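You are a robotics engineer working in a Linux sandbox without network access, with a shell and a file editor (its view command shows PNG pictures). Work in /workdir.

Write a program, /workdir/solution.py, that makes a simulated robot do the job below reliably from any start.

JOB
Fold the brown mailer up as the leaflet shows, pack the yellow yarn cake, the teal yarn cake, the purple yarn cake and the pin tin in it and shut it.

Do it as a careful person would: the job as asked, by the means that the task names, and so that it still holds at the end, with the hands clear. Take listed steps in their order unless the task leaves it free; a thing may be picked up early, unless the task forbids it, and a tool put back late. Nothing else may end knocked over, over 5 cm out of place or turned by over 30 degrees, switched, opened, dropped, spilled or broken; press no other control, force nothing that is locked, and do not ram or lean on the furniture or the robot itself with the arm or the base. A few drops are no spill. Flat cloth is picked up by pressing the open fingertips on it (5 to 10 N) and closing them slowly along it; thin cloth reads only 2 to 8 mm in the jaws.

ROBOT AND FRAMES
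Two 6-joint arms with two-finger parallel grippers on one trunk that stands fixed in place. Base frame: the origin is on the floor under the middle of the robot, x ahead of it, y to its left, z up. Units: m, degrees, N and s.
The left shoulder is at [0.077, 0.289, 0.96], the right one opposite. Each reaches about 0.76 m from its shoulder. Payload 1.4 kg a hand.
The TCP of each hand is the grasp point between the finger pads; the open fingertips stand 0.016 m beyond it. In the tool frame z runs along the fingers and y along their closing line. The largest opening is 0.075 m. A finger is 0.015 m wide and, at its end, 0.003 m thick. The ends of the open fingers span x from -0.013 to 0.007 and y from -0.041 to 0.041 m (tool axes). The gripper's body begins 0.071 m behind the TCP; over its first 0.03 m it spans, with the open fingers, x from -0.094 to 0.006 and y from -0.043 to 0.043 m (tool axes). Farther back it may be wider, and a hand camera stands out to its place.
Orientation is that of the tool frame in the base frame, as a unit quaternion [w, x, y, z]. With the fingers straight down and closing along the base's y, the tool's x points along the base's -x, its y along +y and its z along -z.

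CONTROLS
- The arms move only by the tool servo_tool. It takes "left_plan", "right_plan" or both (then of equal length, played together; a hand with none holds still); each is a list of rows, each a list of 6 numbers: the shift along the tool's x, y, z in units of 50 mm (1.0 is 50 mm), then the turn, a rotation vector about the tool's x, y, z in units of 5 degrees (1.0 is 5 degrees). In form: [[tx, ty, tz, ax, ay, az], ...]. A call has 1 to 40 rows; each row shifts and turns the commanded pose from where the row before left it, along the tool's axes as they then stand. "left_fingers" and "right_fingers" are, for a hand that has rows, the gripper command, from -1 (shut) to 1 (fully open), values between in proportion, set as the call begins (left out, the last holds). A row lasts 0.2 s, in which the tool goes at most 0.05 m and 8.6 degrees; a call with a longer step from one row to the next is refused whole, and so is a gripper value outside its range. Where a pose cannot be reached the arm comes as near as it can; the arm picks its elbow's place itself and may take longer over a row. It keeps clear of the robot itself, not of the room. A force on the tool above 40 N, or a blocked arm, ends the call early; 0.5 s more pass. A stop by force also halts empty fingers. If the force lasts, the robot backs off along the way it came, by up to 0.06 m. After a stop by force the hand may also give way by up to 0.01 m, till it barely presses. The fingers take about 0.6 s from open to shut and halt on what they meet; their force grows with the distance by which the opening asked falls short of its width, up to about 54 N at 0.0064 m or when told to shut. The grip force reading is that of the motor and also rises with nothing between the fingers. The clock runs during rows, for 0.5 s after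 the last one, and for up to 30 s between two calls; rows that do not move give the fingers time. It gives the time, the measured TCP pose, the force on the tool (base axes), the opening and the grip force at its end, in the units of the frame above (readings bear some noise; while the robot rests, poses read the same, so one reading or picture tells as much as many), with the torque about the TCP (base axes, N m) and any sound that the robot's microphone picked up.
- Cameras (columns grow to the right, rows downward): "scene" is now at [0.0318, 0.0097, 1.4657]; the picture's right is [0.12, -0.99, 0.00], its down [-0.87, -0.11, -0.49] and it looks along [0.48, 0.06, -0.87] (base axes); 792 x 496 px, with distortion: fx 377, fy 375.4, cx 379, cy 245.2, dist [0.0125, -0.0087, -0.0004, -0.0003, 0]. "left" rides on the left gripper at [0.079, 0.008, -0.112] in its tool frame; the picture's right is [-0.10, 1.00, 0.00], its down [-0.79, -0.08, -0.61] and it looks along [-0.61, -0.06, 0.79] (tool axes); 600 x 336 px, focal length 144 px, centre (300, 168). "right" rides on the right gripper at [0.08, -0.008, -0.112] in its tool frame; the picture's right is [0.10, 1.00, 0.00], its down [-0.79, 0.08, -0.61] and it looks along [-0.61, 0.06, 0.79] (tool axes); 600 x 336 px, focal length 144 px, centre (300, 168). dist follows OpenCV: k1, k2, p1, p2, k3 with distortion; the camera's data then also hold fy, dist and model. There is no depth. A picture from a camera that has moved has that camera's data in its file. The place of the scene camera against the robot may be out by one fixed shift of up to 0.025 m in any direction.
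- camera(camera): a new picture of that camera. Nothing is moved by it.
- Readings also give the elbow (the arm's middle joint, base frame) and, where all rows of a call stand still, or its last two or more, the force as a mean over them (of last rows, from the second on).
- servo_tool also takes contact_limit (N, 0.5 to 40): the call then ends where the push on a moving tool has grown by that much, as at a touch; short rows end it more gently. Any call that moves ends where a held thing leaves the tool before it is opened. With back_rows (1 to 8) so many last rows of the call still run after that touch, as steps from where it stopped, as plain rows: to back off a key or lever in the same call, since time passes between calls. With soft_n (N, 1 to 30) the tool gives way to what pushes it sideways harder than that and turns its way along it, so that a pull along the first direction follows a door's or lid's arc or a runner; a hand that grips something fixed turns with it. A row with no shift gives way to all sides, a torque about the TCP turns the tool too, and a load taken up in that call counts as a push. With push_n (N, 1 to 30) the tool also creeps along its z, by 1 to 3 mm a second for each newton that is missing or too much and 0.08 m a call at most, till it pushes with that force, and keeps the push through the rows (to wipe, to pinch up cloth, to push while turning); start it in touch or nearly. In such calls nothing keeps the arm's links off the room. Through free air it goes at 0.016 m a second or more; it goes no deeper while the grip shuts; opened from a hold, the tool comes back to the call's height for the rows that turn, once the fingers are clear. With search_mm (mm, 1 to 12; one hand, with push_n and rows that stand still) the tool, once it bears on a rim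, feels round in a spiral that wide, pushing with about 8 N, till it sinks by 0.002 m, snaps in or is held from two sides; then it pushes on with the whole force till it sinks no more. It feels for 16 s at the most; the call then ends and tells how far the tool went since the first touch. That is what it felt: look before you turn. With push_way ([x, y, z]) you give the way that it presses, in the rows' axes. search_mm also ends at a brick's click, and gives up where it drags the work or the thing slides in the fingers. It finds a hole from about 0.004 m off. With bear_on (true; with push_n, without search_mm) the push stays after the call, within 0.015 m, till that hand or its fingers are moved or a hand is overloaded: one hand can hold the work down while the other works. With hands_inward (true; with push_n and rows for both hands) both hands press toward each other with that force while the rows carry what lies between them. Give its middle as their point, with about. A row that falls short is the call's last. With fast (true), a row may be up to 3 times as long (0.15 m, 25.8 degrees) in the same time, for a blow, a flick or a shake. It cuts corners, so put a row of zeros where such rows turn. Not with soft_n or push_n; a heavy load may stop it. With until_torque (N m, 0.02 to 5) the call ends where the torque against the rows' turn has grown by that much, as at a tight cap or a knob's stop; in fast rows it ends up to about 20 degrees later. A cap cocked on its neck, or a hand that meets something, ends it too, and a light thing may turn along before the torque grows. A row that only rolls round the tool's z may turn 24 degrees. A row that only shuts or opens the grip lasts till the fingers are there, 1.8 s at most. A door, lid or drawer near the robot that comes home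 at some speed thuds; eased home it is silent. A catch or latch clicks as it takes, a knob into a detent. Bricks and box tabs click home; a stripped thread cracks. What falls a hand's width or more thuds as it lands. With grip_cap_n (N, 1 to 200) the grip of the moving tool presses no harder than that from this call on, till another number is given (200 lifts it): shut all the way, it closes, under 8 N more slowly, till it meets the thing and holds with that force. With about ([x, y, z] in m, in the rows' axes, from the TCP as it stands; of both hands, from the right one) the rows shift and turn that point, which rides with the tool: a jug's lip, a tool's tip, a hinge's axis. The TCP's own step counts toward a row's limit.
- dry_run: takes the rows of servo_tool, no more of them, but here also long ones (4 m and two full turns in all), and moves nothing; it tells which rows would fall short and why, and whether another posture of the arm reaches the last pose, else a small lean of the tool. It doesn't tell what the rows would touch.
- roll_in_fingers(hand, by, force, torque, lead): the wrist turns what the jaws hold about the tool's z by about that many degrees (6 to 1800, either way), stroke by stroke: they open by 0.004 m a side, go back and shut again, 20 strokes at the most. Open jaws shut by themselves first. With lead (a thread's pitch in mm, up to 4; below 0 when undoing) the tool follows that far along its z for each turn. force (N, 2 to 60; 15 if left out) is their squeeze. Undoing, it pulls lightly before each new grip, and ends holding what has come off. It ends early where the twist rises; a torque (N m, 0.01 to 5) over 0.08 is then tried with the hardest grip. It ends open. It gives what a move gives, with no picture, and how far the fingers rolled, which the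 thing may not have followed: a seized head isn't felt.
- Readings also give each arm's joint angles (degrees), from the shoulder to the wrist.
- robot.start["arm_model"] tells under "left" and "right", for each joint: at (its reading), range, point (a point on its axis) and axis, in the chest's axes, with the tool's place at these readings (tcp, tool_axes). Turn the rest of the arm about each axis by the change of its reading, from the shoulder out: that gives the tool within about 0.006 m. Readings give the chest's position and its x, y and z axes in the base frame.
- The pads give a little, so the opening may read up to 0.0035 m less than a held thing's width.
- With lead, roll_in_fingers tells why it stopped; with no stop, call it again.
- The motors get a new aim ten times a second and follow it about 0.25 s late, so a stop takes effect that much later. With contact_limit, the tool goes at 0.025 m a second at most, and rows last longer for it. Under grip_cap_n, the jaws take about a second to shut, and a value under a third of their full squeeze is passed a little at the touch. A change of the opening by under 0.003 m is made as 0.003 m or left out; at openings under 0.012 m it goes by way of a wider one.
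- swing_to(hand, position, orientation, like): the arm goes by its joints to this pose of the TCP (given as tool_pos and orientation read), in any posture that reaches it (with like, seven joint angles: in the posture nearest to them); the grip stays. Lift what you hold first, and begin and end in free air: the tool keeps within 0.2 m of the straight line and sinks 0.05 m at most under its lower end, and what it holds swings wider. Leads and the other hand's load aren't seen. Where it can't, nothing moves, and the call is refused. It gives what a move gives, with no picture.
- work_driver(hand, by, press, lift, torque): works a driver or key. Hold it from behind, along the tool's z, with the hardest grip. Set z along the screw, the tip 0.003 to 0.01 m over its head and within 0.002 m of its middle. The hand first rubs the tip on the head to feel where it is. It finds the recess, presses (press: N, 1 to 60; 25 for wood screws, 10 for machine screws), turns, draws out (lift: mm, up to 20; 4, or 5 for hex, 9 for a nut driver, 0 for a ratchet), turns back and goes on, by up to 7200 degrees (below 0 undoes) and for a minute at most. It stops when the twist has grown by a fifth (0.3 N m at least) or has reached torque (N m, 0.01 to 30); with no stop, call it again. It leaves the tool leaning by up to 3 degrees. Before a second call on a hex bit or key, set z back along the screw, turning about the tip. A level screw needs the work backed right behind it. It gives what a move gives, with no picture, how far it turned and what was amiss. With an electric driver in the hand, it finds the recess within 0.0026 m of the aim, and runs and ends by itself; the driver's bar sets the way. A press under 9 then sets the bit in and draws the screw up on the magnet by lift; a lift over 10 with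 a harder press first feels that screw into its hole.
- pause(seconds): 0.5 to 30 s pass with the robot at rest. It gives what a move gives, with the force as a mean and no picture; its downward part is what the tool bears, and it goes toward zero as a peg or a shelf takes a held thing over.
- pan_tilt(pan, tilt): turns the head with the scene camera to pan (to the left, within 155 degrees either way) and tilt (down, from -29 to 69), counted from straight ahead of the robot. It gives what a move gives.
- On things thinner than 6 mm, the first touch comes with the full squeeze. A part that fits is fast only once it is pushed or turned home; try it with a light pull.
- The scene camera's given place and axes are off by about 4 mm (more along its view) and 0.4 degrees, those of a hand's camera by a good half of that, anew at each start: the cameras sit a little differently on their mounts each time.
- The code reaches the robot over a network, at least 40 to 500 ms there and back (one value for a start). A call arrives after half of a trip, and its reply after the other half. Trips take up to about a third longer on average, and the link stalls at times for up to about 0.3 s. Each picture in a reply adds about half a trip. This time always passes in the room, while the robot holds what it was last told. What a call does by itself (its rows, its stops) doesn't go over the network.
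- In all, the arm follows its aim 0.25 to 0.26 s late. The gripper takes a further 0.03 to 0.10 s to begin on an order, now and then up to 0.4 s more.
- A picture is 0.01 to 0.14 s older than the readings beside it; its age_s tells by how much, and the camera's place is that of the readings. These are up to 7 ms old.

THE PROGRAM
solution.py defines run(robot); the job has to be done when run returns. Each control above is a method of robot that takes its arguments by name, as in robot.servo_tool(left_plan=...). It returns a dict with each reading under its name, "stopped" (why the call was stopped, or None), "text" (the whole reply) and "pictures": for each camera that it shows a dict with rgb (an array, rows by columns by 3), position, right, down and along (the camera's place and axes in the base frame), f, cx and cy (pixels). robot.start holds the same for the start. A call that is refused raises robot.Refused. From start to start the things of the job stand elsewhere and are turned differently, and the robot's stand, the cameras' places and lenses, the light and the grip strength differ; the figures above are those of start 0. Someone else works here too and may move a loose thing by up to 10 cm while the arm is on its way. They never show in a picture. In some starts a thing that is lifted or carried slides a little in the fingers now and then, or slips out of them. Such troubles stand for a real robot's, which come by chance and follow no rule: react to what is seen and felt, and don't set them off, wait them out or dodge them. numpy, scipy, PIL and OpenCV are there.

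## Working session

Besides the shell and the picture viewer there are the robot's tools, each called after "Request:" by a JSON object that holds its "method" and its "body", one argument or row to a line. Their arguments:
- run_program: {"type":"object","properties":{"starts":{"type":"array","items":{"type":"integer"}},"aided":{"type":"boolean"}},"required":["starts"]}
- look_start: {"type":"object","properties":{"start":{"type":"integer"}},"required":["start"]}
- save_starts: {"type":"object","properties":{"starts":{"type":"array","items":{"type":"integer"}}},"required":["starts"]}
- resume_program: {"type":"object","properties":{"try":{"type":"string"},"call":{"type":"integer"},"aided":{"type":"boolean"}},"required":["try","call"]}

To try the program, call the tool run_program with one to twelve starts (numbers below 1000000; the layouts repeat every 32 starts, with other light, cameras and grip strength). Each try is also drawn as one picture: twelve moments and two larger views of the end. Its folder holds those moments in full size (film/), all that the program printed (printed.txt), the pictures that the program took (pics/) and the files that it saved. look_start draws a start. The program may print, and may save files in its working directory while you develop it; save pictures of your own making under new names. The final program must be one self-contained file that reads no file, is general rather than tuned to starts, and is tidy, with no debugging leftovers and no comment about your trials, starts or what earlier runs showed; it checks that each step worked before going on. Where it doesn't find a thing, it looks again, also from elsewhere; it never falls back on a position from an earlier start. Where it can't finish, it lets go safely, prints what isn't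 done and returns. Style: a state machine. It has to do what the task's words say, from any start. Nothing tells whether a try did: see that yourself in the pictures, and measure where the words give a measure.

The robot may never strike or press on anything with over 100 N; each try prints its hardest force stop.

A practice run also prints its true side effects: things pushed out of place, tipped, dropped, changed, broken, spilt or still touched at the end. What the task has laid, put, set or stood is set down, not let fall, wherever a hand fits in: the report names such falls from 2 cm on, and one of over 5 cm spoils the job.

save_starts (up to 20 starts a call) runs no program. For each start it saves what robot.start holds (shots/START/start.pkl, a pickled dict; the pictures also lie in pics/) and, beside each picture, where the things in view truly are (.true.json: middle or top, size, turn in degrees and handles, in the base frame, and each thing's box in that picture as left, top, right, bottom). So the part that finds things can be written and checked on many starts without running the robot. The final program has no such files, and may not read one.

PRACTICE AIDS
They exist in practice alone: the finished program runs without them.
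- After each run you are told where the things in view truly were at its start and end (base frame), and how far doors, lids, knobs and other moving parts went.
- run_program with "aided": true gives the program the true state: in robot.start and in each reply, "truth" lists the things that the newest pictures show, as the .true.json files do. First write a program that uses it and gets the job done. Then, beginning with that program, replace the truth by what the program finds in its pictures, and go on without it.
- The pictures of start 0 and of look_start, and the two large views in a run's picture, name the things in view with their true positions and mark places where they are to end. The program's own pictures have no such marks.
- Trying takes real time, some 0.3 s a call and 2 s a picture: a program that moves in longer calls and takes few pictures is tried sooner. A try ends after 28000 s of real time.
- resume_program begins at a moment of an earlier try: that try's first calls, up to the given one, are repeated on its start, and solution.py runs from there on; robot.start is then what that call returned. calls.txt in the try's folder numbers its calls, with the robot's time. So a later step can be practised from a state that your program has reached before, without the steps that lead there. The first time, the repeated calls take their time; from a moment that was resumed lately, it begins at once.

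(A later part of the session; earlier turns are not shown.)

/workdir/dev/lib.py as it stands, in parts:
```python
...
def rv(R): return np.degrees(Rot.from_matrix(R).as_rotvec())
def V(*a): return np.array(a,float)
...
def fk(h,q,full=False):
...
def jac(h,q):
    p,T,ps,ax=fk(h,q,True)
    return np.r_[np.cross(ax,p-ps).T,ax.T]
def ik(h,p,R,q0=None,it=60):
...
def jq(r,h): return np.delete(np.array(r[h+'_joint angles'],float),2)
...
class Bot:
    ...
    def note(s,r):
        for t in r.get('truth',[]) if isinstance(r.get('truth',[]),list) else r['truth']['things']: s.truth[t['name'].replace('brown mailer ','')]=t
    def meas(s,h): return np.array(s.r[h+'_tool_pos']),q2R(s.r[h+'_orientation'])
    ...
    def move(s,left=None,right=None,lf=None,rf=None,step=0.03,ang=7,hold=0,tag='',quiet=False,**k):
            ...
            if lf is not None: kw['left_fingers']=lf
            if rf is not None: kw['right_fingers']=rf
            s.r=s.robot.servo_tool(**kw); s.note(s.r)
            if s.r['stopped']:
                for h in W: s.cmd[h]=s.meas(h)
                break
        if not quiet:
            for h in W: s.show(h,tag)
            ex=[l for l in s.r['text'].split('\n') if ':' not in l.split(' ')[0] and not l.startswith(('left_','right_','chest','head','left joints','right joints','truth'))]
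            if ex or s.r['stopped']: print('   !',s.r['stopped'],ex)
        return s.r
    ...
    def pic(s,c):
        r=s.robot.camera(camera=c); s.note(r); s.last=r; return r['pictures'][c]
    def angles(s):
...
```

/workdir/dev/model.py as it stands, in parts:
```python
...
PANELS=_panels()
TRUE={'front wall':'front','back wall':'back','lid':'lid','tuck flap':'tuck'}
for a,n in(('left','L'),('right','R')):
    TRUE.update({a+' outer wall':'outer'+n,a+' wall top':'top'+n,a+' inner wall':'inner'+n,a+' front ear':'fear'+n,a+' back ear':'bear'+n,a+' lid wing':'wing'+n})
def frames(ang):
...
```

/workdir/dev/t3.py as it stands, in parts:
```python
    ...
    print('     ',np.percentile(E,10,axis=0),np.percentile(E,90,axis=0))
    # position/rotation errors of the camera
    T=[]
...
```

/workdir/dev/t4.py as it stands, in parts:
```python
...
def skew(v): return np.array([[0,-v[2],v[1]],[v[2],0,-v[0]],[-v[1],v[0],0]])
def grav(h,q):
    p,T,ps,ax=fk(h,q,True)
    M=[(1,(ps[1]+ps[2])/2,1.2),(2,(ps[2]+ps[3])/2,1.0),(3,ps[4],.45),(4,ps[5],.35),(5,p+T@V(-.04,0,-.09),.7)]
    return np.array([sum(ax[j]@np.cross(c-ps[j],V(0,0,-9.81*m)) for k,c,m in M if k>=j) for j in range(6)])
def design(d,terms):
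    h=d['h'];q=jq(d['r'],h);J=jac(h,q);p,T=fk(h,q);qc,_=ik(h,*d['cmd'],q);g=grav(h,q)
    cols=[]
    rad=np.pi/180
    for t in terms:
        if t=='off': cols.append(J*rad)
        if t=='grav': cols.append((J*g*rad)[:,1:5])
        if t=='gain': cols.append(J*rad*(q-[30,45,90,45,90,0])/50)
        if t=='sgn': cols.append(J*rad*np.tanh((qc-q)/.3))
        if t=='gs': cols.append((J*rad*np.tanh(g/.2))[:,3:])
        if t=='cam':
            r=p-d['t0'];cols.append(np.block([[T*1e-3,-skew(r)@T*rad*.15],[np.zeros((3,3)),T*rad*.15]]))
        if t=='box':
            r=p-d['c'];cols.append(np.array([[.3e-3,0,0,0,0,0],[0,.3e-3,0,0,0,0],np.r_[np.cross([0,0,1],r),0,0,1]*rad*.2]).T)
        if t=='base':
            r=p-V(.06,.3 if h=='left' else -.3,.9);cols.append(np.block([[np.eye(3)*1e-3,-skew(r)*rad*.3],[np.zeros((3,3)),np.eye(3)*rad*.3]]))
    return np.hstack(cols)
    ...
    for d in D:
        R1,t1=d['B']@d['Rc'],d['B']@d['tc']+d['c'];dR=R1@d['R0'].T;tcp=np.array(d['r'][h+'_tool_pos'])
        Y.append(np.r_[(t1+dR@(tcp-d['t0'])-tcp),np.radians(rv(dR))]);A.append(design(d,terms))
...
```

View /workdir/dev/m.png

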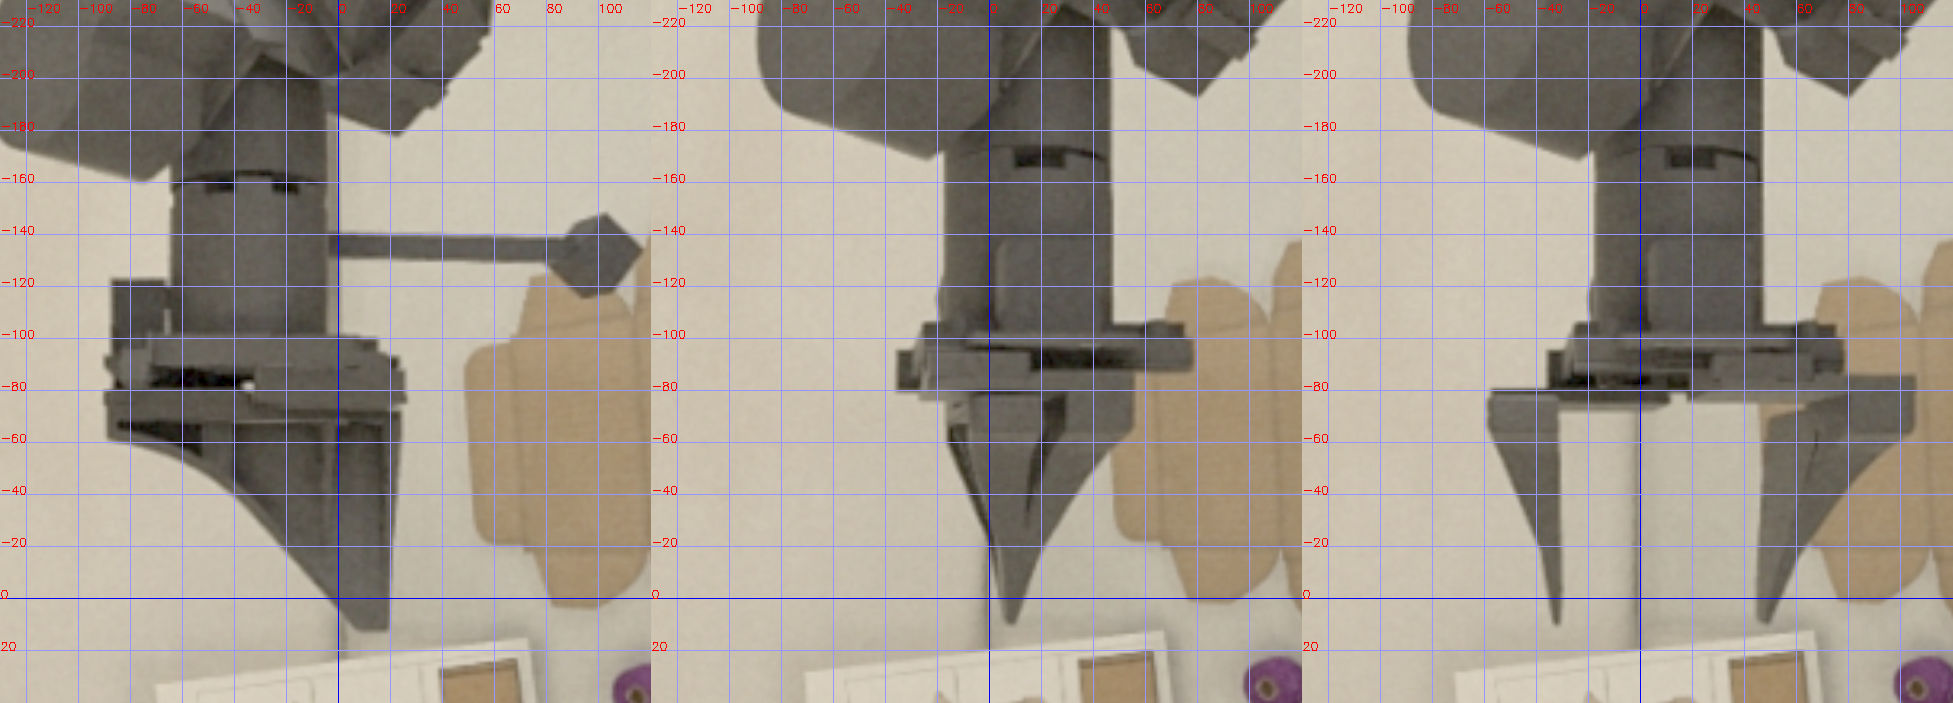

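```bash
cd /workdir; cat > dev/t6.py <<'E'
import sys,time,glob; sys.path.insert(0,'/workdir/dev')
from model import *
from scipy.optimize import minimize
np.set_printoptions(precision=2,suppress=True,linewidth=220)
exec(open('dev/t4.py').read().split('def design')[0])
rad=np.pi/180
def design(d):
    h=d['h'];q=jq(d['r'],h);J=jac(h,q);p,T,ps,ax=fk(h,q,True);qc,_=ik(h,*d['cmd'],q);g=grav(h,q);C={}
    C['off']=J*rad;C['grav23']=(J*g*rad)[:,1:3];C['grav45']=(J*g*rad)[:,3:5]
    C['gain']=J*rad*(q-[30,45,90,45,90,0])/50
    C['harm']=np.hstack([J*rad*np.sin(q*rad),J*rad*np.cos(q*rad)])
    C['harm2']=np.hstack([J*rad*np.sin(2*q*rad),J*rad*np.cos(2*q*rad)])
    C['sgn']=J*rad*np.tanh((qc-q)/.3);C['gs']=(J*rad*np.tanh(g/.2))[:,3:]
    r=p-d['t0'];C['camt']=np.r_[T*1e-3,np.zeros((3,3))];C['camr']=np.r_[-skew(r)@T*rad,T*rad]
    r=p-V(.06,.3 if h=='left' else -.3,.9);C['baset']=np.r_[np.eye(3)*1e-3,np.zeros((3,3))];C['baser']=np.r_[-skew(r)*rad,np.eye(3)*rad]
    C['len']=np.array([np.r_[(ps[i+1]-ps[i])/np.linalg.norm(ps[i+1]-ps[i])*1e-3,0,0,0] for i in(1,2,3)]).T
    C['tilt']=np.array([np.r_[np.cross(a,p-ps[j]),a]*rad for j in(1,2,3) for u in [(ps[j+1]-ps[j])/np.linalg.norm(ps[j+1]-ps[j])] for a in(u,np.cross(u,ax[j]))]).T
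    r=p-d['c'];C['box']=np.array([[.3e-3,0,0,0,0,0],[0,.3e-3,0,0,0,0],np.r_[np.cross([0,0,1],r),0,0,1]*rad*.3]).T
    return C
sets=[]
for f in sorted({d['f'] for d in allr}):
   for h in('left','right'):
    D=[d for d in allr if d['f']==f and d['h']==h and d['n']>130]
    if h=='left' and '406' not in f: D=D[:8]
    Y=[];Cs=[design(d) for d in D]
    for d in D:
        R1,t1=d['B']@d['Rc'],d['B']@d['tc']+d['c'];dR=R1@d['R0'].T;tcp=np.array(d['r'][h+'_tool_pos'])
        Y.append(np.r_[(t1+dR@(tcp-d['t0'])-tcp),np.radians(rv(dR))])
    w=np.r_[[1e3]*3,[180/np.pi*4]*3]
    sets.append(((np.array(Y)*w).ravel(),{k:np.vstack([C[k]*w[:,None] for C in Cs]) for k in Cs[0]}))
keys=list(sets[0][1]);G=[[A[k]@A[k].T for k in keys] for _,A in sets]
def K(x,g): return sum(np.exp(2*a)*m for a,m in zip(x,g))+np.diag(np.tile(np.repeat(np.exp(2*x[-2:]),3),len(g[0])//6))
def nll(x):
    o=0
    for (y,_),g in zip(sets,G):
        L=np.linalg.cholesky(K(x,g));o+=.5*np.sum(np.linalg.solve(L,y)**2)+np.log(np.diag(L)).sum()
    return o
x=minimize(nll,np.zeros(len(keys)+2)-.7,method='L-BFGS-B',bounds=[(-5,3)]*(len(keys)+2)).x
print({k:round(float(np.exp(a)),2) for k,a in zip(keys+['np','nr'],x)})
for k in ['off','grav23','grav45','gain','sgn','gs','camt','baset','baser','len']:
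    print(k)
    for (y,A),g in zip(sets,G):
        if len(y)>100: print('   ',np.exp(2*x[keys.index(k)])*A[k].T@np.linalg.solve(K(x,g),y))
E
python3 dev/t6.py
```

```text
{'off': 1.33, 'grav23': 0.02, 'grav45': 0.23, 'gain': 0.01, 'harm': 0.07, 'harm2': 0.02, 'sgn': 0.12, 'gs': 0.14, 'camt': 2.21, 'camr': 0.27, 'baset': 5.74, 'baser': 0.65, 'len': 1.68, 'tilt': 0.01, 'box': 0.02, 'np': 0.48, 'nr': 0.43}
off
    [-0.5   0.25  0.23 -2.76 -1.12 -1.19]
    [-0.16  0.19  0.19  0.17 -0.19  2.78]
    [-0.05  1.13 -0.86  3.86  0.28 -0.96]
    [-0.36  0.49  0.25  0.19 -2.34  0.04]
grav23
    [ 0.01 -0.01]
    [0.01 0.  ]
    [ 0.01 -0.  ]
    [ 0.02 -0.01]
grav45
    [0.03 0.01]
    [ 0.07 -0.03]
    [0.38 0.08]
    [ 0.27 -0.04]
gain
    [-0.  0. -0.  0. -0. -0.]
    [ 0.  0. -0.  0.  0. -0.]
    [-0.  0.  0. -0. -0. -0.]
    [ 0.  0. -0. -0.  0. -0.]
sgn
    [-0.2  -0.05 -0.02 -0.06 -0.1  -0.07]
    [-0.22 -0.06 -0.01 -0.08 -0.13 -0.06]
    [-0.2  -0.07  0.   -0.07 -0.06 -0.09]
    [-0.18 -0.08 -0.02 -0.05 -0.11 -0.04]
gs
    [0.23 0.1  0.02]
    [0.16 0.06 0.05]
    [0.05 0.11 0.05]
    [0.13 0.08 0.04]
camt
    [ 1.89 -0.23 -4.24]
    [-1.34 -0.06  0.54]
    [-0.39 -0.43 -2.07]
    [-2.36  1.2  -1.35]
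baset
    [-9.57  2.81 -0.14]
    [ 3.78 -0.65 -2.73]
    [13.21 -2.17 -6.05]
    [ 5.32 -3.5  -4.41]
baser
    [-0.34 -0.55 -0.12]
    [-0.21 -0.45 -0.04]
    [ 0.01 -1.01  0.01]
    [-0.21 -1.25 -0.08]
len
    [-1.22 -1.98 -0.96]
    [-1.09 -0.48 -1.38]
    [-0.05 -1.73 -1.35]
    [-0.56 -1.42 -0.1 ]
```

```bash
cd /workdir; mkdir -p src; cat > src/a_base.py <<'E'
"""Fold the brown mailer as its leaflet shows, pack three yarn cakes and the pin tin, shut it.

Lengths are in millimetres and angles in degrees unless a name says otherwise.  The box frame
has its origin on the table under the middle of the mailer's floor, x towards the lid, y to the left.
"""
import cv2
import numpy as np
from scipy.spatial.transform import Rotation

HANDS = ("left", "right")
SIDE = {"left": 1, "right": -1}
RAD = np.pi / 180
DOWN = np.diag([-1.0, 1.0, -1.0])


class Failure(Exception):
    """A step did not work and could not be made good."""


# ---------------------------------------------------------------- geometry

def vec(*values):
    return np.array(values, float)


def unit(v):
    return np.asarray(v, float) / np.linalg.norm(v)


def turn(rotvec):
    """Rotation matrix of a rotation vector in degrees."""
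    return cv2.Rodrigues(np.asarray(rotvec, float) * RAD)[0]


def rotvec(matrix):
    return Rotation.from_matrix(matrix).as_rotvec() / RAD


def rx(angle):
    return turn((angle, 0, 0))


def ry(angle):
    return turn((0, angle, 0))


def rz(angle):
    return turn((0, 0, angle))


def wrap(angle):
    return (angle + 180) % 360 - 180


def blend(a, b, share):
    """The pose that lies this share of the way from pose a to pose b."""
    return a[0] + (b[0] - a[0]) * share, a[1] @ turn(rotvec(a[1].T @ b[1]) * share)


# ---------------------------------------------------------------- arm kinematics

JOINT_POINTS = vec((60, 300, 960), (80, 300, 960), (80, 300, 1224), (325, 300, 1284),
                   (399, 300, 1323.5), (434.3, 300, 1284), (565.3, 300, 1240))
JOINT_ZERO = vec(0, 0, 90, 0, 90, 0)
JOINT_LOW = vec(-148, -88, 2, -88, 2, -118)
JOINT_HIGH = vec(173, 118, 175, 88, 178, 118)
JOINT_AXES = {s: vec((0, 0, -s), (0, 1, 0), (0, 1, 0), (0, 1, 0), (0, 0, s), (-s, 0, 0)) for s in (1, -1)}
LINK_WAYS = np.array([unit(JOINT_POINTS[j + 1] - JOINT_POINTS[j]) for j in (1, 2, 3)])
EXACT_ARM = np.zeros(15)


def chain(hand, joints, errors=EXACT_ARM):
    """Tool place, tool axes, joint places and joint axes.

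    errors holds the joints' offsets (6), the mount's shift and turn (6) and the links' stretch (3).
    """
    points = JOINT_POINTS.copy()
    points[2:5] += np.cumsum(LINK_WAYS * errors[12:15, None], axis=0)
    points[5:] += points[4] - JOINT_POINTS[4]
    points[:, 1] *= SIDE[hand]
    axes = JOINT_AXES[SIDE[hand]]
    angles = joints + errors[:6] - JOINT_ZERO
    frame = turn(errors[9:12])
    shift = points[0] - frame @ points[0] + errors[6:9]
    places, ways = np.empty((6, 3)), np.empty((6, 3))
    for j in range(6):
        places[j], ways[j] = frame @ points[j] + shift, frame @ axes[j]
        frame = frame @ turn(axes[j] * angles[j])
        shift = places[j] - frame @ points[j]
    return frame @ points[6] + shift, frame @ vec((0, 0, 1), (0, 1, 0), (-1, 0, 0)), places, ways


def jacobian(point, places, ways):
    """Shift (mm) and turn (degrees) of a point on the tool for a degree of each joint."""
    return np.vstack([np.cross(ways, point - places).T * RAD, ways.T])


def solve_arm(hand, pose, seed=None, errors=EXACT_ARM):
    """Joint angles for a tool pose, and by how much they miss it."""
    place, axes = pose
    if seed is None:
        bearing = np.arctan2(SIDE[hand] * place[1] - 300, place[0] - 60) / RAD
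        seed = vec(-bearing, 45, 90, 45, 90, 0)
    joints, weight = seed.copy(), vec(1, 1, 1, 3, 3, 3)
    for _ in range(50):
        at, frame, places, ways = chain(hand, joints, errors)
        miss = np.r_[place - at, rotvec(axes @ frame.T)] * weight
        if np.linalg.norm(miss) < 0.01:
            break
        slope = jacobian(at, places, ways) * weight[:, None]
        step = np.linalg.solve(slope.T @ slope + 0.01 * np.eye(6), slope.T @ miss)
        joints = np.clip(joints + step * min(1, 25 / np.abs(step).max()), JOINT_LOW, JOINT_HIGH)
    return joints, np.linalg.norm(miss)


# ---------------------------------------------------------------- the mailer

CARD = 3.0


def build_panels():
    """Each panel of the flat blank: its parent, its crease (point and axis) and its outline."""
    def whole(half):
        return half + [(x, -y) for x, y in half[::-1]]

    table = {
        "floor": (None, (0, 0), (0, 1), whole([(-54, 98.2), (54, 98.2)])),
        "front": ("floor", (-54, 0), (0, 1),
                  whole([(-97.5, 2), (-100, 7.5), (-106.5, 10.5), (-106.5, 95), (-54, 95)])),
        "back": ("floor", (54, 0), (0, -1), whole([(54, 95), (107, 95)])),
        "lid": ("back", (107, 0), (0, -1), whole([(107, 87.2), (211.5, 87.2)])),
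        "tuck": ("lid", (211.5, 0), (0, -1), whole([(211.5, 82), (238, 82), (248, 79.3), (255.3, 72), (258, 62)])),
    }
    ear = [(57, 95), (57, 140), (61, 144), (90, 144), (102.5, 122), (105, 95)]
    tabbed = [(51.5, 158.1), (48.5, 208.5), (38, 208.5), (37, 212), (19, 212), (18, 208.5)]
    wing = [(109, 87.2), (111, 97), (120, 109), (135, 122), (155, 131), (191, 131), (205, 87.2)]
    for hand, s in SIDE.items():
        for name, parent, crease, outline in (
                ("outer", "floor", 98.2, [(-54, 98.2), (-54, 151.3), (54, 151.3), (54, 98.2)]),
                ("rim", hand + " outer", 151.3, [(-51.5, 151.3), (-51.5, 158.1), (51.5, 158.1), (51.5, 151.3)]),
                ("inner", hand + " rim", 158.1, tabbed + [(-x, y) for x, y in tabbed[::-1]]),
                ("front ear", "front", 95, [(-x, y) for x, y in ear]),
                ("back ear", "back", 95, ear),
                ("wing", "lid", 87.2, wing)):
            table[f"{hand} {name}"] = (parent, (0, s * crease), (s, 0), [(x, s * y) for x, y in outline])
    return {name: (parent, vec(*point, CARD / 2), vec(*axis, 0), vec(*outline))
            for name, (parent, point, axis, outline) in table.items()}


PANELS = build_panels()
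CREASES = [name for name in PANELS if name != "floor"]


def panel_frames(angles):
    """For each panel, the turn and shift that take it from the flat blank to its folded place."""
    frames = {"floor": (np.eye(3), np.zeros(3))}
    for name in CREASES:
        parent, point, axis, _ = PANELS[name]
        frame, shift = frames[parent]
        fold = frame @ turn(axis * angles.get(name, 0))
        frames[name] = fold, shift + frame @ point - fold @ point
    return frames


def on_panel(angles, name, x, y, z=CARD / 2):
    """Where a point of the flat blank lies in the box frame when the creases stand at these angles."""
    frame, shift = panel_frames(angles)[name]
    return frame @ vec(x, y, z) + shift
E
cat > src/b_vision.py <<'E'


# ---------------------------------------------------------------- pictures

class View:
    """A picture with its camera's lens, and the camera's place as the robot reads it."""

    def __init__(self, name, data):
        self.name = name
        self.rgb = np.asarray(data["rgb"], np.float32)
        self.height, self.width = self.rgb.shape[:2]
        self.focal = vec(data["f"], data.get("fy", data["f"]))
        self.centre = vec(data["cx"], data["cy"])
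        self.dist = np.array(data.get("dist", np.zeros(5)), float)
        left, _, right = np.linalg.svd(np.array([data["right"], data["down"], data["along"]]).T)
        self.read_pose = np.array(data["position"]) * 1000, left @ right

    def project(self, points, pose):
        local = (points - pose[0]) @ pose[1]
        depth = np.maximum(local[..., 2], 1.0)
        x, y = local[..., 0] / depth, local[..., 1] / depth
        if self.dist.any():
            k1, k2, p1, p2, k3 = self.dist
            r2 = np.minimum(x * x + y * y, 2.5)
            gain = 1 + r2 * (k1 + r2 * (k2 + r2 * k3))
            x, y = (x * gain + 2 * p1 * x * y + p2 * (r2 + 2 * x * x),
                    y * gain + p1 * (r2 + 2 * y * y) + 2 * p2 * x * y)
        return np.stack([x, y], -1) * self.focal + self.centre

    def inside(self, pixels, margin=4):
        return np.all((pixels > margin) & (pixels < vec(self.width, self.height) - 1 - margin), axis=-1)


def sample(image, pixels):
    """The image's values at these (fractional) pixels."""
    flat = pixels.reshape(-1, 2).astype(np.float32)
    grid = np.concatenate([flat, np.zeros((256 - len(flat) % 256, 2), np.float32)]).reshape(-1, 256, 2)
    values = cv2.remap(image, grid[..., 0], grid[..., 1], cv2.INTER_LINEAR, borderMode=cv2.BORDER_REPLICATE)
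    return values.reshape(-1, *image.shape[2:])[:len(flat)].reshape(*pixels.shape[:-1], *image.shape[2:])


def warmth(rgb):
    return np.log((rgb[..., 0] + 4) / (rgb[..., 2] + 4))


def edge_samples(spacing=5.0):
    """Points along the panels' edges, in pairs (lower and upper face), with panel numbers and directions."""
    panel, points, ways = [], [], []
    for number, (_, _, _, outline) in enumerate(PANELS.values()):
        for a, b in zip(outline, np.roll(outline, -1, 0)):
            length = np.linalg.norm(b - a)
            count = round(length / spacing) if length > 7 else 0
            for i in range(count):
                for z in (0, CARD):
                    panel.append(number)
                    points.append((*(a + (b - a) * (i + 0.5) / count), z))
                    ways.append((*(b - a) / length, 0))
    return np.array(panel), np.array(points), np.array(ways)


EDGE_PANEL, EDGE_POINTS, EDGE_WAYS = edge_samples()


def folded(frames, panel, points):
    turns = np.array([frames[name][0] for name in PANELS])
    shifts = np.array([frames[name][1] for name in PANELS])
    return np.einsum("nij,nj->ni", turns[panel], points) + shifts[panel]


def clip_near(points, pose, near=10.0):
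    """The part of a polygon that lies in front of the camera."""
    depth = (points - pose[0]) @ pose[1][:, 2] - near
    if depth.min() >= 0:
        return points
    kept = []
    for a, b, da, db in zip(points, np.roll(points, -1, 0), depth, np.roll(depth, -1)):
        if da >= 0:
            kept.append(a)
        if (da >= 0) != (db >= 0):
            kept.append(a + (b - a) * da / (da - db))
    return np.array(kept)


def draw_mailer(view, pose, frames, zoom):
    mask = np.zeros((view.height * zoom, view.width * zoom), np.uint8)
    for name, (frame, shift) in frames.items():
        outline = PANELS[name][3]
        low, high = (np.c_[outline, np.full(len(outline), z)] @ frame.T + shift for z in (0, CARD))
        sides = [np.array([low[i - 1], low[i], high[i], high[i - 1]]) for i in range(len(outline))]
        for face in [low, high] + sides:
            face = clip_near(face, pose)
            if len(face):
                pixels = (view.project(face, pose) + 0.5) * zoom - 0.5
                cv2.fillPoly(mask, [np.round(pixels * 8).astype(np.int32)], 1, shift=3)
    return mask


def silhouette(view, pose, frames, zoom=3):
    """Numbers of the edge samples on the mailer's outline in this view, their pixels and outward normals."""
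    mask = draw_mailer(view, pose, frames, zoom)
    points = folded(frames, EDGE_PANEL, EDGE_POINTS)
    pixels = view.project(points, pose)
    along = view.project(folded(frames, EDGE_PANEL, EDGE_POINTS + 0.1 * EDGE_WAYS), pose) - pixels
    normals = along[:, ::-1] * (1, -1) / (np.linalg.norm(along, axis=1)[:, None] + 1e-12)

    def covered(reach):
        return sample(mask, (pixels + reach * normals + 0.5) * zoom - 0.5) > 0

    ahead, behind = (~(covered(0.8 * s) | covered(1.5 * s) | covered(3 * s)) & covered(-2 * s) for s in (1, -1))
    normals[behind] *= -1
    keep = (ahead | behind) & view.inside(pixels) & ((points - pose[0]) @ pose[1][:, 2] > 20)
    both = keep[::2] & keep[1::2]
    upper_out = np.sum((pixels[1::2] - pixels[::2]) * normals[::2], axis=1) > 0
    keep[::2] &= ~(both & upper_out)
    keep[1::2] &= ~(both & ~upper_out)
    return np.nonzero(keep)[0], pixels[keep], normals[keep]


def find_edges(view, pixels, normals, reach):
    """How far along each normal brown card gives way to a paler ground, and where it does so at all."""
    steps = np.arange(-reach - 3, reach + 3.01, 0.5)
    line = pixels[:, None] + steps[None, :, None] * normals[:, None]
    across = (normals[:, ::-1] * (-1, 1))[:, None]
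    colour = sum(sample(view.rgb, line + k * across) for k in (-1, 0, 1)) / 3
    inner = (colour[:, :-12] + colour[:, 1:-11] + colour[:, 2:-10]) / 3
    outer = (colour[:, 12:] + colour[:, 11:-1] + colour[:, 10:-2]) / 3
    steps, blue = steps[6:-6], colour[..., 2]
    likely = (warmth(inner) - warmth(outer) > 0.2) & (outer[..., 2] > 1.15 * inner[..., 2]) & (inner.sum(-1) > 60)
    rise = (blue[:, 7:-5] + blue[:, 8:-4] - blue[:, 5:-7] - blue[:, 4:-8]) / (outer[..., 2] + 1)
    score = np.where(likely, rise, 0) * np.exp(-0.5 * (steps / reach) ** 2)
    best, rows = score.argmax(1), np.arange(len(pixels))
    found = (score[rows, best] > 0.15) & (best > 0) & (best < len(steps) - 1)
    best = np.clip(best, 1, len(steps) - 2)
    a, b, c = rise[rows, best - 1], rise[rows, best], rise[rows, best + 1]
    return steps[best] + 0.5 * np.clip(0.5 * (a - c) / np.minimum(a - 2 * b + c, -1e-6), -1, 1), found


# ---------------------------------------------------------------- what the robot believes

def state_layout():
    """Where each unknown sits in the state vector, and its spread at the outset."""
    arm = [1.4] * 6 + [6] * 3 + [0.7] * 3 + [1.5] * 3
    lens = [2.2] * 3 + [0.3] * 3
    blocks = [("left", arm), ("right", arm), ("left camera", lens), ("right camera", lens),
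              ("scene camera", [13] * 3 + [0.4] * 3), ("box", [100, 100, 30]), ("table", [3]),
              ("creases", [0.01] * len(CREASES)), ("jitter", [0.5] * 3 + [0.1] * 3)]
    where, spread = {}, []
    for name, values in blocks:
        where[name] = np.arange(len(spread), len(spread) + len(values))
        spread += values
    return where, np.array(spread, float)


WHERE, SPREAD = state_layout()


class Belief:
    """A Kalman filter over the arms' and cameras' errors, the mailer's place and its creases' angles."""

    def __init__(self):
        self.state = np.zeros(len(SPREAD))
        self.state[WHERE["table"]] = 720
        self.cover = np.diag(SPREAD ** 2)

    def __getitem__(self, name):
        return self.state[WHERE[name]]

    def reset(self, index, value, spread):
        self.cover[index, :] = self.cover[:, index] = 0
        self.cover[index, index] = np.square(spread)
        self.state[index] = value

    def loosen_box(self, shift, angle):
        self.cover[WHERE["box"], WHERE["box"]] += vec(shift, shift, angle) ** 2

    def expect(self, angles, spread):
        for name, angle in angles.items():
            self.reset(WHERE["creases"][CREASES.index(name)], angle, spread)

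    def angles(self, state=None):
        return dict(zip(CREASES, (self.state if state is None else state)[WHERE["creases"]]))

    def box(self, state=None):
        state = self.state if state is None else state
        x, y, yaw = state[WHERE["box"]]
        return vec(x, y, state[WHERE["table"]][0]), rz(yaw)

    def camera(self, view, state=None):
        """The camera's true pose in the base frame."""
        state = self.state if state is None else state
        lens = state[WHERE[view.name + " camera"]]
        place, axes = view.read_pose
        if view.name in HANDS:
            read_place, read_axes = view.read_tool
            at, frame = chain(view.name, view.joints, state[WHERE[view.name]])[:2]
            place = at + frame @ (read_axes.T @ (place - read_place) + lens[:3])
            axes = frame @ turn(lens[3:]) @ read_axes.T @ axes
        else:
            place, axes = place + lens[:3], turn(lens[3:]) @ axes
        jitter = state[WHERE["jitter"]]
        return place + jitter[:3], turn(jitter[3:]) @ axes

    def camera_on_box(self, view, state=None):
        (place, axes), (origin, frame) = self.camera(view, state), self.box(state)
        return frame.T @ (place - origin), frame.T @ axes

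    def pixels(self, view, index, state):
        points = folded(panel_frames(self.angles(state)), EDGE_PANEL[index], EDGE_POINTS[index])
        return view.project(points, self.camera_on_box(view, state))

    def involved(self, view):
        names = [view.name + " camera", "box", "table", "creases", "jitter"] + [view.name] * (view.name in HANDS)
        return np.concatenate([WHERE[name] for name in names])

    def update(self, view, reaches=(12, 8, 5, 3, 2.5), noise=0.6):
        """Fit the mailer's outline in the view; gives the share of the outline that was found."""
        self.reset(WHERE["jitter"], 0, SPREAD[WHERE["jitter"]] * (1 if view.name in HANDS else 0.1))
        state, certainty = self.state.copy(), np.linalg.inv(self.cover)
        for reach in reaches:
            index, pixels, normals = silhouette(view, self.camera_on_box(view, state), panel_frames(self.angles(state)))
            if len(index) < 10:
                return 0.0
            offsets, found = find_edges(view, pixels, normals, reach)
            if found.sum() < 10:
                return 0.0
            index, targets, normals = index[found], (pixels + offsets[:, None] * normals)[found], normals[found]

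            def misses(trial):
                return np.sum((self.pixels(view, index, trial) - targets) * normals, axis=1)

            miss, slope = misses(state), np.zeros((len(index), len(state)))
            for i in self.involved(view):
                slope[:, i] = (misses(state + 0.01 * np.eye(len(state))[i]) - miss) / 0.01
            for _ in range(4):
                weight = 1 / (1 + (miss / (reach / 4)) ** 2) / max(noise, reach / 4) ** 2
                total = (slope.T * weight) @ slope + certainty
                state = state - np.linalg.solve(total, slope.T @ (weight * miss) + certainty @ (state - self.state))
                miss = misses(state)
        self.state, self.cover = state, np.linalg.inv(total)
        self.last = dict(targets=targets, miss=miss, index=index, of=len(found))
        return np.sum(np.abs(miss) < 1.2) / len(found)
E
cat > src/c_motion.py <<'E'


# ---------------------------------------------------------------- moving the arms

DEAD_BAND = vec(0.42, 1.5, 0.85, 0.75, 0.9, 0.85)      # how far each joint rests behind its command
BACKLASH = vec(0.2, 0.06, 0.02, 0.07, 0.1, 0.06)       # how far each link rests behind its motor
STIFFNESS = vec(80, 80, 80, 10, 10, 10) * 1000 * RAD   # N mm for a degree
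TIP = vec(0, 0, 16)                                    # the end of the shut fingers in the tool frame


def matrix_of(quaternion):
    return Rotation.from_quat(np.roll(quaternion, -1)).as_matrix()


class Rig:
    """The robot, driven in true coordinates: it makes up for the arms' errors and their joints' friction."""

    def __init__(self, robot):
        self.robot = robot
        self.belief = Belief()
        self.reading = robot.start
        self.command = {hand: self.read_joints(hand) for hand in HANDS}
        self.way = {hand: np.zeros(6) for hand in HANDS}
        self.goal = {hand: None for hand in HANDS}

    def read_tool(self, hand):
        return np.array(self.reading[hand + "_tool_pos"]) * 1000, matrix_of(self.reading[hand + "_orientation"])

    def read_joints(self, hand):
        """The joint readings, sharpened with the finer reading of the tool's place."""
        joints = np.delete(np.array(self.reading[hand + "_joint angles"], float), 2)
        at, _, places, ways = chain(hand, joints)
        slope = jacobian(at, places, ways)[:3]
        return joints + slope.T @ np.linalg.solve(slope @ slope.T + 8 * np.eye(3), self.read_tool(hand)[0] - at)

    def joints(self, hand):
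        return self.read_joints(hand) - BACKLASH * self.way[hand]

    def tip(self, hand):
        """The true pose of the point midway between the fingers' ends."""
        place, axes = chain(hand, self.joints(hand), self.belief[hand])[:2]
        return place + axes @ TIP, axes

    def width(self, hand):
        return self.reading[hand + "_width"] * 1000

    def force(self, hand):
        return np.array(self.reading[hand + "_ft_force"])

    def solve(self, hand, pose, seed=None):
        return solve_arm(hand, (pose[0] - pose[1] @ TIP, pose[1]), seed, self.belief[hand])

    def view(self, name):
        view = View(name, self.robot.camera(camera=name)["pictures"][name])
        if name in HANDS:
            view.read_tool, view.joints = self.read_tool(name), self.joints(name)
        return view

    def send(self, commands, openings=None):
        """Play rows of commanded joint angles, as many for each hand."""
        count = len(next(iter(commands.values())))
        poses = {hand: [chain(hand, q)[:2] for q in [self.command[hand], *rows]] for hand, rows in commands.items()}
        plans, reached = {hand: [] for hand in commands}, {hand: [] for hand in commands}
        for i in range(count):
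            parts = max(int(np.ceil(max(np.linalg.norm(p[i + 1][0] - p[i][0]) / 45,
                                        np.linalg.norm(rotvec(p[i][1].T @ p[i + 1][1])) / 8, 1))) for p in poses.values())
            for hand, p in poses.items():
                between = [blend(p[i], p[i + 1], k / parts) for k in range(parts + 1)]
                for a, b in zip(between, between[1:]):
                    plans[hand].append(np.r_[a[1].T @ (b[0] - a[0]) / 50, rotvec(a[1].T @ b[1]) / 5].tolist())
        fingers = {hand + "_fingers": float(np.clip(width / 37.5 - 1, -1, 1)) for hand, width in (openings or {}).items()}
        for first in range(0, len(next(iter(plans.values()))), 40):
            rows = {hand + "_plan": plan[first:first + 40] for hand, plan in plans.items()}
            self.reading = self.robot.servo_tool(**rows, **fingers)
            if self.reading["stopped"] or "out of reach" in self.reading["text"]:
                for hand in commands:
                    self.command[hand] = self.read_joints(hand)
                return False
        for hand, rows in commands.items():
            self.command[hand] = rows[-1]
        return True

    def lead(self, hand, poses, pushes):
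        """Commands under which the joints, for all their friction, follow the poses and push as asked."""
        now, way, rows = self.joints(hand), self.way[hand], []
        for pose, push in zip(poses, pushes):
            joints, miss = self.solve(hand, pose, now)
            if miss > 1:
                raise Failure(f"the {hand} hand cannot reach {np.round(pose[0])}")
            _, _, places, ways = chain(hand, joints)
            strain = jacobian(pose[0], places, ways)[:3].T @ push / RAD / STIFFNESS
            way = np.clip(way + (joints - now) / 0.2, -1, 1)
            loaded = np.clip(way * np.exp(-np.abs(strain) / 0.3) + strain / 0.5, -1, 1)
            rows.append(joints + BACKLASH * way + DEAD_BAND * loaded + strain)
            now = joints
        self.way[hand] = way
        return rows

    def move(self, paths, openings=None, pushes=None, step=12.0, hold=2):
        """Take the fingertips through poses (as many for each hand), at most step mm to a row."""
        paths = {hand: path if isinstance(path, list) else [path] for hand, path in paths.items()}
        paths = {hand: [self.goal[hand] or self.tip(hand)] + path for hand, path in paths.items()}
        rows = {hand: [] for hand in paths}
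        for i in range(len(next(iter(paths.values()))) - 1):
            parts = max(int(np.ceil(max(np.linalg.norm(p[i + 1][0] - p[i][0]) / step,
                                        np.linalg.norm(rotvec(p[i][1].T @ p[i + 1][1])) / min(7, step / 2.5), 1)))
                        for p in paths.values())
            for hand, p in paths.items():
                rows[hand] += [blend(p[i], p[i + 1], (k + 1) / parts) for k in range(parts)]
        commands = {}
        for hand, poses in rows.items():
            push = (pushes or {}).get(hand, np.zeros(3))
            commands[hand] = self.lead(hand, poses, [push] * len(poses))
            commands[hand] += commands[hand][-1:] * hold
            self.goal[hand] = poses[-1]
        return self.send(commands, openings)

    def settle(self, hands, tolerance=1.0, tries=4):
        """Nudge the joints until the fingertips are on their goals."""
        for _ in range(tries):
            commands = {}
            for hand in hands:
                place, axes = self.tip(hand)
                miss = np.r_[self.goal[hand][0] - place, rotvec(self.goal[hand][1] @ axes.T)]
                if np.linalg.norm(miss[:3]) < tolerance:
                    continue
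                slope = jacobian(place, *chain(hand, self.joints(hand))[2:]) * vec(1, 1, 1, .3, .3, .3)[:, None]
                miss[3:] *= 0.3
                step = np.linalg.solve(slope.T @ slope + 0.02 * np.eye(6), slope.T @ miss)
                way = np.clip(self.way[hand] + step / 0.1, -1, 1)
                command = self.command[hand] + step + (DEAD_BAND + BACKLASH) * (way - self.way[hand]) * 0.9
                commands[hand], self.way[hand] = [command] * 2, way
            if not commands:
                return True
            self.send(commands)
        return False
E
cat > dev/dv.py <<'E'
import sys,glob,pickle,time,os
for _f in sorted(glob.glob('/workdir/src/*.py')): exec(compile(open(_f).read(),_f,'exec'))
np.set_printoptions(precision=1,suppress=True,linewidth=200)
TN={'front wall':'front','back wall':'back','lid':'lid','tuck flap':'tuck'}
for a in HANDS: TN.update({a+' outer wall':a+' outer',a+' wall top':a+' rim',a+' inner wall':a+' inner',a+' front ear':a+' front ear',a+' back ear':a+' back ear',a+' lid wing':a+' wing'})
SHORT={n:(n if ' ' not in n else n[0].upper()+''.join(w[0] for w in n.split()[1:])) for n in CREASES}
class Spy:
    """wraps robot; keeps truth"""
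    def __init__(s,robot):
        s.r=robot;s.start=robot.start;s.Refused=robot.Refused;s.T={};s.ang={};s.fresh={};s.n=0;s.note(robot.start)
    def note(s,r):
        tr=r.get('truth') or []
        if isinstance(tr,dict): tr=tr['things']
        if tr: s.fresh={}
        for t in tr:
            n=t['name'].replace('brown mailer ','');s.T[n]=t
            if n in TN: s.ang[TN[n]]=s.fresh[TN[n]]=t['now']
        ex=[l for l in r['text'].split('\n') if l and not l.startswith(('time','left_','right_','chest','head','left joints','right joints','truth','camera','picture'))]
        if (ex or r['stopped']) and not r['pictures']: print(f'   ![{s.n}]',r['stopped'],[e[:160] for e in ex])
    def __getattr__(s,k):
        f=getattr(s.r,k)
        def g(**kw):
            r=f(**kw);s.n+=1;s.note(r);return r
        return g
    def box(s):
        t=s.T['brown mailer'];return vec(t['centre'][0]*1000,t['centre'][1]*1000,wrap(t['yaw']+90))
    def say(s):
        t=s.T['brown mailer']
        return f"box{s.box()} z{t['centre'][2]*1000-720:.0f} t{t['tilt']} "+' '.join(f'{SHORT[n]}:{s.fresh[n]:.0f}' for n in CREASES if n in s.fresh and abs(s.fresh[n])>.5)
def show(rig,h,tag=''):
    o,F=rig.belief.box();p,R=rig.tip(h);g=rig.goal[h]
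    print(f"[{rig.robot.n}] {tag} {h[0]} p{F.T@(p-o)} d{F.T@(p-g[0])} r{np.round(F.T@rotvec(R@g[1].T))} F{np.round(rig.force(h))} w{rig.width(h):.1f} e{rig.command[h]-rig.read_joints(h)}")
def overlay(rig,view,S=2):
    b=rig.belief;pose=b.camera_on_box(view)
    im=cv2.resize(view.rgb,None,fx=S,fy=S,interpolation=cv2.INTER_CUBIC).clip(0,255).astype(np.uint8)
    for n,(Q,o) in panel_frames(b.angles()).items():
        W=clip_near(np.c_[PANELS[n][3],np.full(len(PANELS[n][3]),1.5)]@Q.T+o,pose)
        if len(W): cv2.polylines(im,[np.round(((view.project(W,pose)+.5)*S-.5)*8).astype(np.int32)],True,(0,0,255),1,cv2.LINE_AA,3)
    if hasattr(b,'last'):
        for p in b.last['targets']: cv2.circle(im,tuple(np.round((p+.5)*S-.5).astype(int)),1,(0,255,0),-1)
    return im
def save_rig(rig,name):
    pickle.dump((rig.robot.n,rig.robot.T,rig.robot.ang,{k:v for k,v in rig.__dict__.items() if k not in('robot','belief')},rig.belief.__dict__),open(f'/workdir/dev/st_{name}.pkl','wb'));print('SAVED',name,'call',rig.robot.n)
def load_rig(robot,name,cls=None):
    n,T,ang,d,b=pickle.load(open(f'/workdir/dev/st_{name}.pkl','rb'))
    start=robot.start
    if 'left_tool_pos' not in start: robot.start=d['reading']
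    spy=Spy(robot);spy.n=n;spy.T=T;spy.ang=ang
    rig=(cls or Rig)(spy);rig.__dict__.update(d);rig.belief.__dict__.update(b);return rig
def W(rig,p,R):
    o,F=rig.belief.box();return o+F@np.array(p,float),F@R
PARKS={'left':(vec(260,350,960),DOWN),'right':(vec(260,-350,960),DOWN)}
def calibrate(rig):
    b=rig.belief
    for h in HANDS:
        p,R=PARKS[h];q=np.roll(Rotation.from_matrix(R).as_quat(),1)
        rig.reading=rig.robot.swing_to(hand=h,position=list(p/1000),orientation=list(q));rig.command[h]=solve_arm(h,(p,R),rig.read_joints(h))[0]
    rig.reading=rig.robot.pan_tilt(pan=0,tilt=62)
    v=rig.view('scene');b.reset(WHERE['box'],rig.robot.box(),[1,1,.3]);b.reset(WHERE['table'],720,.1)
    print('scene',b.update(v,(20,12,8,5,3,2.5)),b['scene camera'])
    for h,s in SIDE.items():
        out=[]
        for p,R in [((20,110,110),rz(-30)),((70,40,60),ry(-25)@rz(-70)),((-20,30,50),rx(-30)@rz(-90)),((30,140,50),rx(-30)@rz(0)),((60,20,50),rx(-25)@ry(-20)@rz(20)),((-20,60,60),ry(15)@rz(-20))]:
            M=np.diag([1,s,1.]);rig.move({h:W(rig,M@p,M@R@M@DOWN)},{h:0},step=30,hold=3)
            out.append(round(b.update(rig.view(h),(25,16,10,6,4,2.5) if not out else (10,6,4,2.5)),2))
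        print(h,out,b[h],b[h+' camera'])
        rig.move({h:PARKS[h]},step=30)
E
cat > solution.py <<'E'
exec(open('/workdir/dev/dv.py').read())
def run(robot):
    t=time.time();rig=Rig(Spy(robot));calibrate(rig);save_rig(rig,'cal16');print(time.time()-t)
    for h,p,R in (('left',(0,40,3),rx(-15)@rz(-45)@DOWN),('right',(0,-230,0),rx(35)@DOWN)):
        rig.move({h:W(rig,vec(*p)+(0,0,40),R)},step=30);show(rig,h,'above')
        for z in (10,4):
            rig.move({h:W(rig,vec(*p)+(0,0,z),R)});show(rig,h,f'z{z}');rig.settle([h]);show(rig,h,'settled')
        for f in (1,3,6,10):
            rig.move({h:W(rig,p,R)},pushes={h:vec(0,0,-f)});show(rig,h,f'push{f}')
    rig.view('scene');print(time.time()-t)
E
```

```text
(no output)
```

Request:
{"method": "run_program", "body": {
  "starts": [29],
  "aided": true
}}

```text
start 29: the program ran to its end; ended at 90 s after 55 calls; force stops 0; side effects: yarn box is still touched; yarn cake teal is still touched; picture: runs/007_start29/film.png
truly, at the start (base frame, m): brown mailer middle [0.406, -0.074, 0.721], turned -82.0 degrees; yellow yarn cake middle [0.314, -0.342, 0.734], turned -12.0 degrees; brown mailer inside top [0.41, -0.073, 0.723], turned -82.0 degrees; teal yarn cake middle [0.434, -0.341, 0.734], turned 153.0 degrees; purple yarn cake middle [0.368, 0.289, 0.734], turned 154.0 degrees; pin tin middle [0.495, 0.182, 0.73], turned 124.0 degrees; brown mailer left inner wall middle [0.381, 0.109, 0.721], turned to 0.0 degrees (shut 90.0, open 0.0); brown mailer left wall top middle [0.385, 0.08, 0.721], turned to 0.0 degrees (shut 90.0, open 0.0); brown mailer left front ear middle [0.312, 0.033, 0.721], turned to -0.0 degrees (shut 90.0, open 0.0); brown mailer left outer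 wall middle [0.389, 0.05, 0.721], turned to -0.0 degrees (shut 90.0, open 0.0); brown mailer left back ear middle [0.469, 0.054, 0.721], turned to 0.0 degrees (shut 90.0, open 0.0); brown mailer front wall middle [0.327, -0.085, 0.721], turned to 0.0 degrees (shut 90.0, open 0.0); brown mailer left lid wing middle [0.551, 0.053, 0.721], turned to 0.0 degrees (shut 90.0, open 0.0); brown mailer back wall middle [0.486, -0.063, 0.721], turned to -0.0 degrees (shut 90.0, open 0.0); brown mailer lid middle [0.564, -0.052, 0.721], turned to -0.0 degrees (shut 90.0, open 0.0); brown mailer right front ear middle [0.344, -0.202, 0.721], turned to -0.0 degrees (shut 90.0, open 0.0)
truly, at the end (base frame, m): brown mailer middle [0.406, -0.074, 0.721], turned -82.0 degrees; yellow yarn cake middle [0.314, -0.342, 0.734], turned -12.0 degrees; brown mailer inside top [0.41, -0.073, 0.723], turned -82.0 degrees; teal yarn cake middle [0.498, -0.326, 0.734], turned 150.0 degrees; purple yarn cake middle [0.368, 0.289, 0.734], turned 154.0 degrees; pin tin middle [0.495, 0.182, 0.73], turned 124.0 degrees; brown mailer right inner wall middle [0.431, -0.256, 0.721], turned to 0.0 degrees (shut 90.0, open 0.0); brown mailer left outer wall middle [0.389, 0.05, 0.721], turned to 0.0 degrees (shut 90.0, open 0.0); brown mailer right wall top middle [0.427, -0.227, 0.721], turned to 0.0 degrees (shut 90.0, open 0.0); brown mailer front wall middle [0.327, -0.085, 0.721], turned to 0.0 degrees (shut 90.0, open 0.0); brown mailer back wall middle [0.486, -0.063, 0.721], turned to 0.0 degrees (shut 90.0, open 0.0); brown mailer left front ear middle [0.312, 0.033, 0.721], turned to 0.0 degrees (shut 90.0, open 0.0); brown mailer left back ear middle [0.469, 0.054, 0.721], turned to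 0.0 degrees (shut 90.0, open 0.0); brown mailer left wall top middle [0.385, 0.08, 0.721], turned to -0.0 degrees (shut 90.0, open 0.0); brown mailer right outer wall middle [0.423, -0.198, 0.721], turned to -0.0 degrees (shut 90.0, open 0.0); brown mailer left inner wall middle [0.381, 0.109, 0.721], turned to -0.0 degrees (shut 90.0, open 0.0)
truly, parts that move: brown mailer left inner wall turns from 90 (shut) to 0 (open) degrees: 0 at the start, 0 to 0 on the way, -0 at the end; brown mailer left wall top turns from 90 (shut) to 0 (open) degrees: 0 at the start, 0 to 0 on the way, -0 at the end; brown mailer left front ear turns from 90 (shut) to 0 (open) degrees: -0 at the start, -0 to -0 on the way, 0 at the end; brown mailer left outer wall turns from 90 (shut) to 0 (open) degrees: -0 at the start, -0 to -0 on the way, 0 at the end; brown mailer left back ear turns from 90 (shut) to 0 (open) degrees: 0 at the start, 0 to 0 on the way, 0 at the end; brown mailer front wall turns from 90 (shut) to 0 (open) degrees: 0 at the start, 0 to 0 on the way, 0 at the end; brown mailer left lid wing turns from 90 (shut) to 0 (open) degrees: 0 at the start, 0 to 0 on the way, 0 at the end; brown mailer back wall turns from 90 (shut) to 0 (open) degrees: -0 at the start, -0 to -0 on the way, 0 at the end
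-1.6 -0.4  0.4 -0.6  0.  -0.2  0.2 -0.9] [ 1.2 -0.7 -2.9  0.  -0.7  0.1]
right [np.float64(0.8), np.float64(0.68), np.float64(0.83), np.float64(0.69), np.float64(0.73), np.float64(0.66)] [-0.2  0.5  0.6 -0.4 -2.4 -0.   3.1 -4.  -2.3 -0.6 -0.7 -0.1  1.4  0.1 -0.8] [-1.   2.1 -1.7 -0.1 -0.3 -0.1]
SAVED cal16 call 30
28.75259041786194
[31] above l p[-3.4 40.4 38.5] d[-3.4  0.4 -4.5] r[ 0.  0. -0.] F[-4.  4.  0.] w0.0 e[ 0.2  1.2 -1.4  1.2 -0.7 -0.9]
[32] z10 l p[-2.8 40.6 11.6] d[-2.8  0.6 -1.4] r[ 0.  0. -0.] F[-0.  0.  2.] w0.0 e[-0.1  1.4  0.8 -1.   0.  -0.6]
[36] settled l p[ 2.7 40.1 12.7] d[ 2.7  0.1 -0.3] r[-1.  0.  0.] F[ 2. -1. -2.] w0.0 e[-0.2 -1.6 -0.2  1.  -0.6 -0.1]
[37] z4 l p[ 0.4 39.2  9. ] d[ 0.4 -0.8  2. ] r[-0. -0.  0.] F[ 1. -1.  1.] w0.0 e[ 0.3  1.9  0.  -0.5  0.6 -0.4]
[41] settled l p[-0.6 41.2  6.2] d[-0.6  1.2 -0.8] r[ 0. -0.  0.] F[ 1.  0. -2.] w0.0 e[ 0.2 -1.3 -1.5 -0.4  0.6  0.7]
[42] push1 l p[-0.1 40.1  2.9] d[-0.1  0.1 -0.1] r[ 0. -0.  0.] F[0. 0. 2.] w0.0 e[ 0.   1.9 -0.2 -0.2 -0.1 -0.2]
[43] push3 l p[-0.3 40.6  2. ] d[-0.3  0.6 -1. ] r[ 0. -0.  0.] F[-1. -0.  5.] w0.0 e[-0.1  2.4  1.1  0.7  0.8 -0.9]
[44] push6 l p[-0.4 41.   1. ] d[-0.4  1.  -2. ] r[ 0. -0.  0.] F[ 1. -2.  9.] w0.0 e[-0.3  3.3  1.7  1.5  1.4 -1.2]
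[45] push10 l p[-1.3 41.3 -0.6] d[-1.3  1.3 -3.6] r[ 1. -0.  0.] F[ 0. -2. 13.] w0.0 e[-0.6  4.5  2.3  2.   2.  -1.4]
[46] above r p[  -3.3 -231.8   37.5] d[-3.3 -1.8 -2.5] r[-0.  0.  0.] F[-6.  1.  2.] w0.0 e[ 0.3  1.4 -1.3  0.9 -1.2 -0.6]
[47] z10 r p[   0.7 -229.9    9.8] d[ 0.7  0.1 -0.2] r[-0. -0.  0.] F[-3.  0.  1.] w0.0 e[ 0.3  1.5 -0.5 -0.7 -1.1  0.6]
[47] settled r p[   0.7 -229.9    9.8] d[ 0.7  0.1 -0.2] r[-0. -0.  0.] F[-3.  0.  1.] w0.0 e[ 0.3  1.5 -0.5 -0.7 -1.1  0.6]
[48] z4 r p[  -2.3 -229.3    3.1] d[-2.3  0.7 -0.9] r[ 0.  1. -0.] F[-4.  2.  2.] w0.0 e[ 0.1  1.3 -0.5 -1.1 -1.1  0.6]
[50] settled r p[   0.3 -229.5    4.1] d[0.3 0.5 0.1] r[ 0. -0.  0.] F[ 4. -2. -1.] w0.0 e[-0.1 -1.4  1.  -1.1 -0.9 -0.3]
[51] push1 r p[   0.  -229.4    2.9] d[0.  0.6 2.9] r[ 0. -0.  0.] F[-2.  0.  6.] w0.0 e[-0.1  2.   0.8 -1.7  1.5  0.4]
[52] push3 r p[   0.2 -229.8    2.3] d[0.2 0.2 2.3] r[ 0. -0.  0.] F[-2.  1.  8.] w0.0 e[-0.1  2.5  1.  -2.6  2.4 -0.3]
[53] push6 r p[   0.8 -230.7    1.5] d[ 0.8 -0.7  1.5] r[-0. -1.  0.] F[-2.  1. 11.] w0.0 e[-0.1  3.3  1.4 -4.   3.5 -1. ]
[54] push10 r p[   0.8 -231.3    0.5] d[ 0.8 -1.3  0.5] r[-0. -1.  1.] F[ 1.  0. 16.] w0.0 e[-0.   4.2  1.7 -5.9  5.1 -1.1]
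60.89774680137634
```

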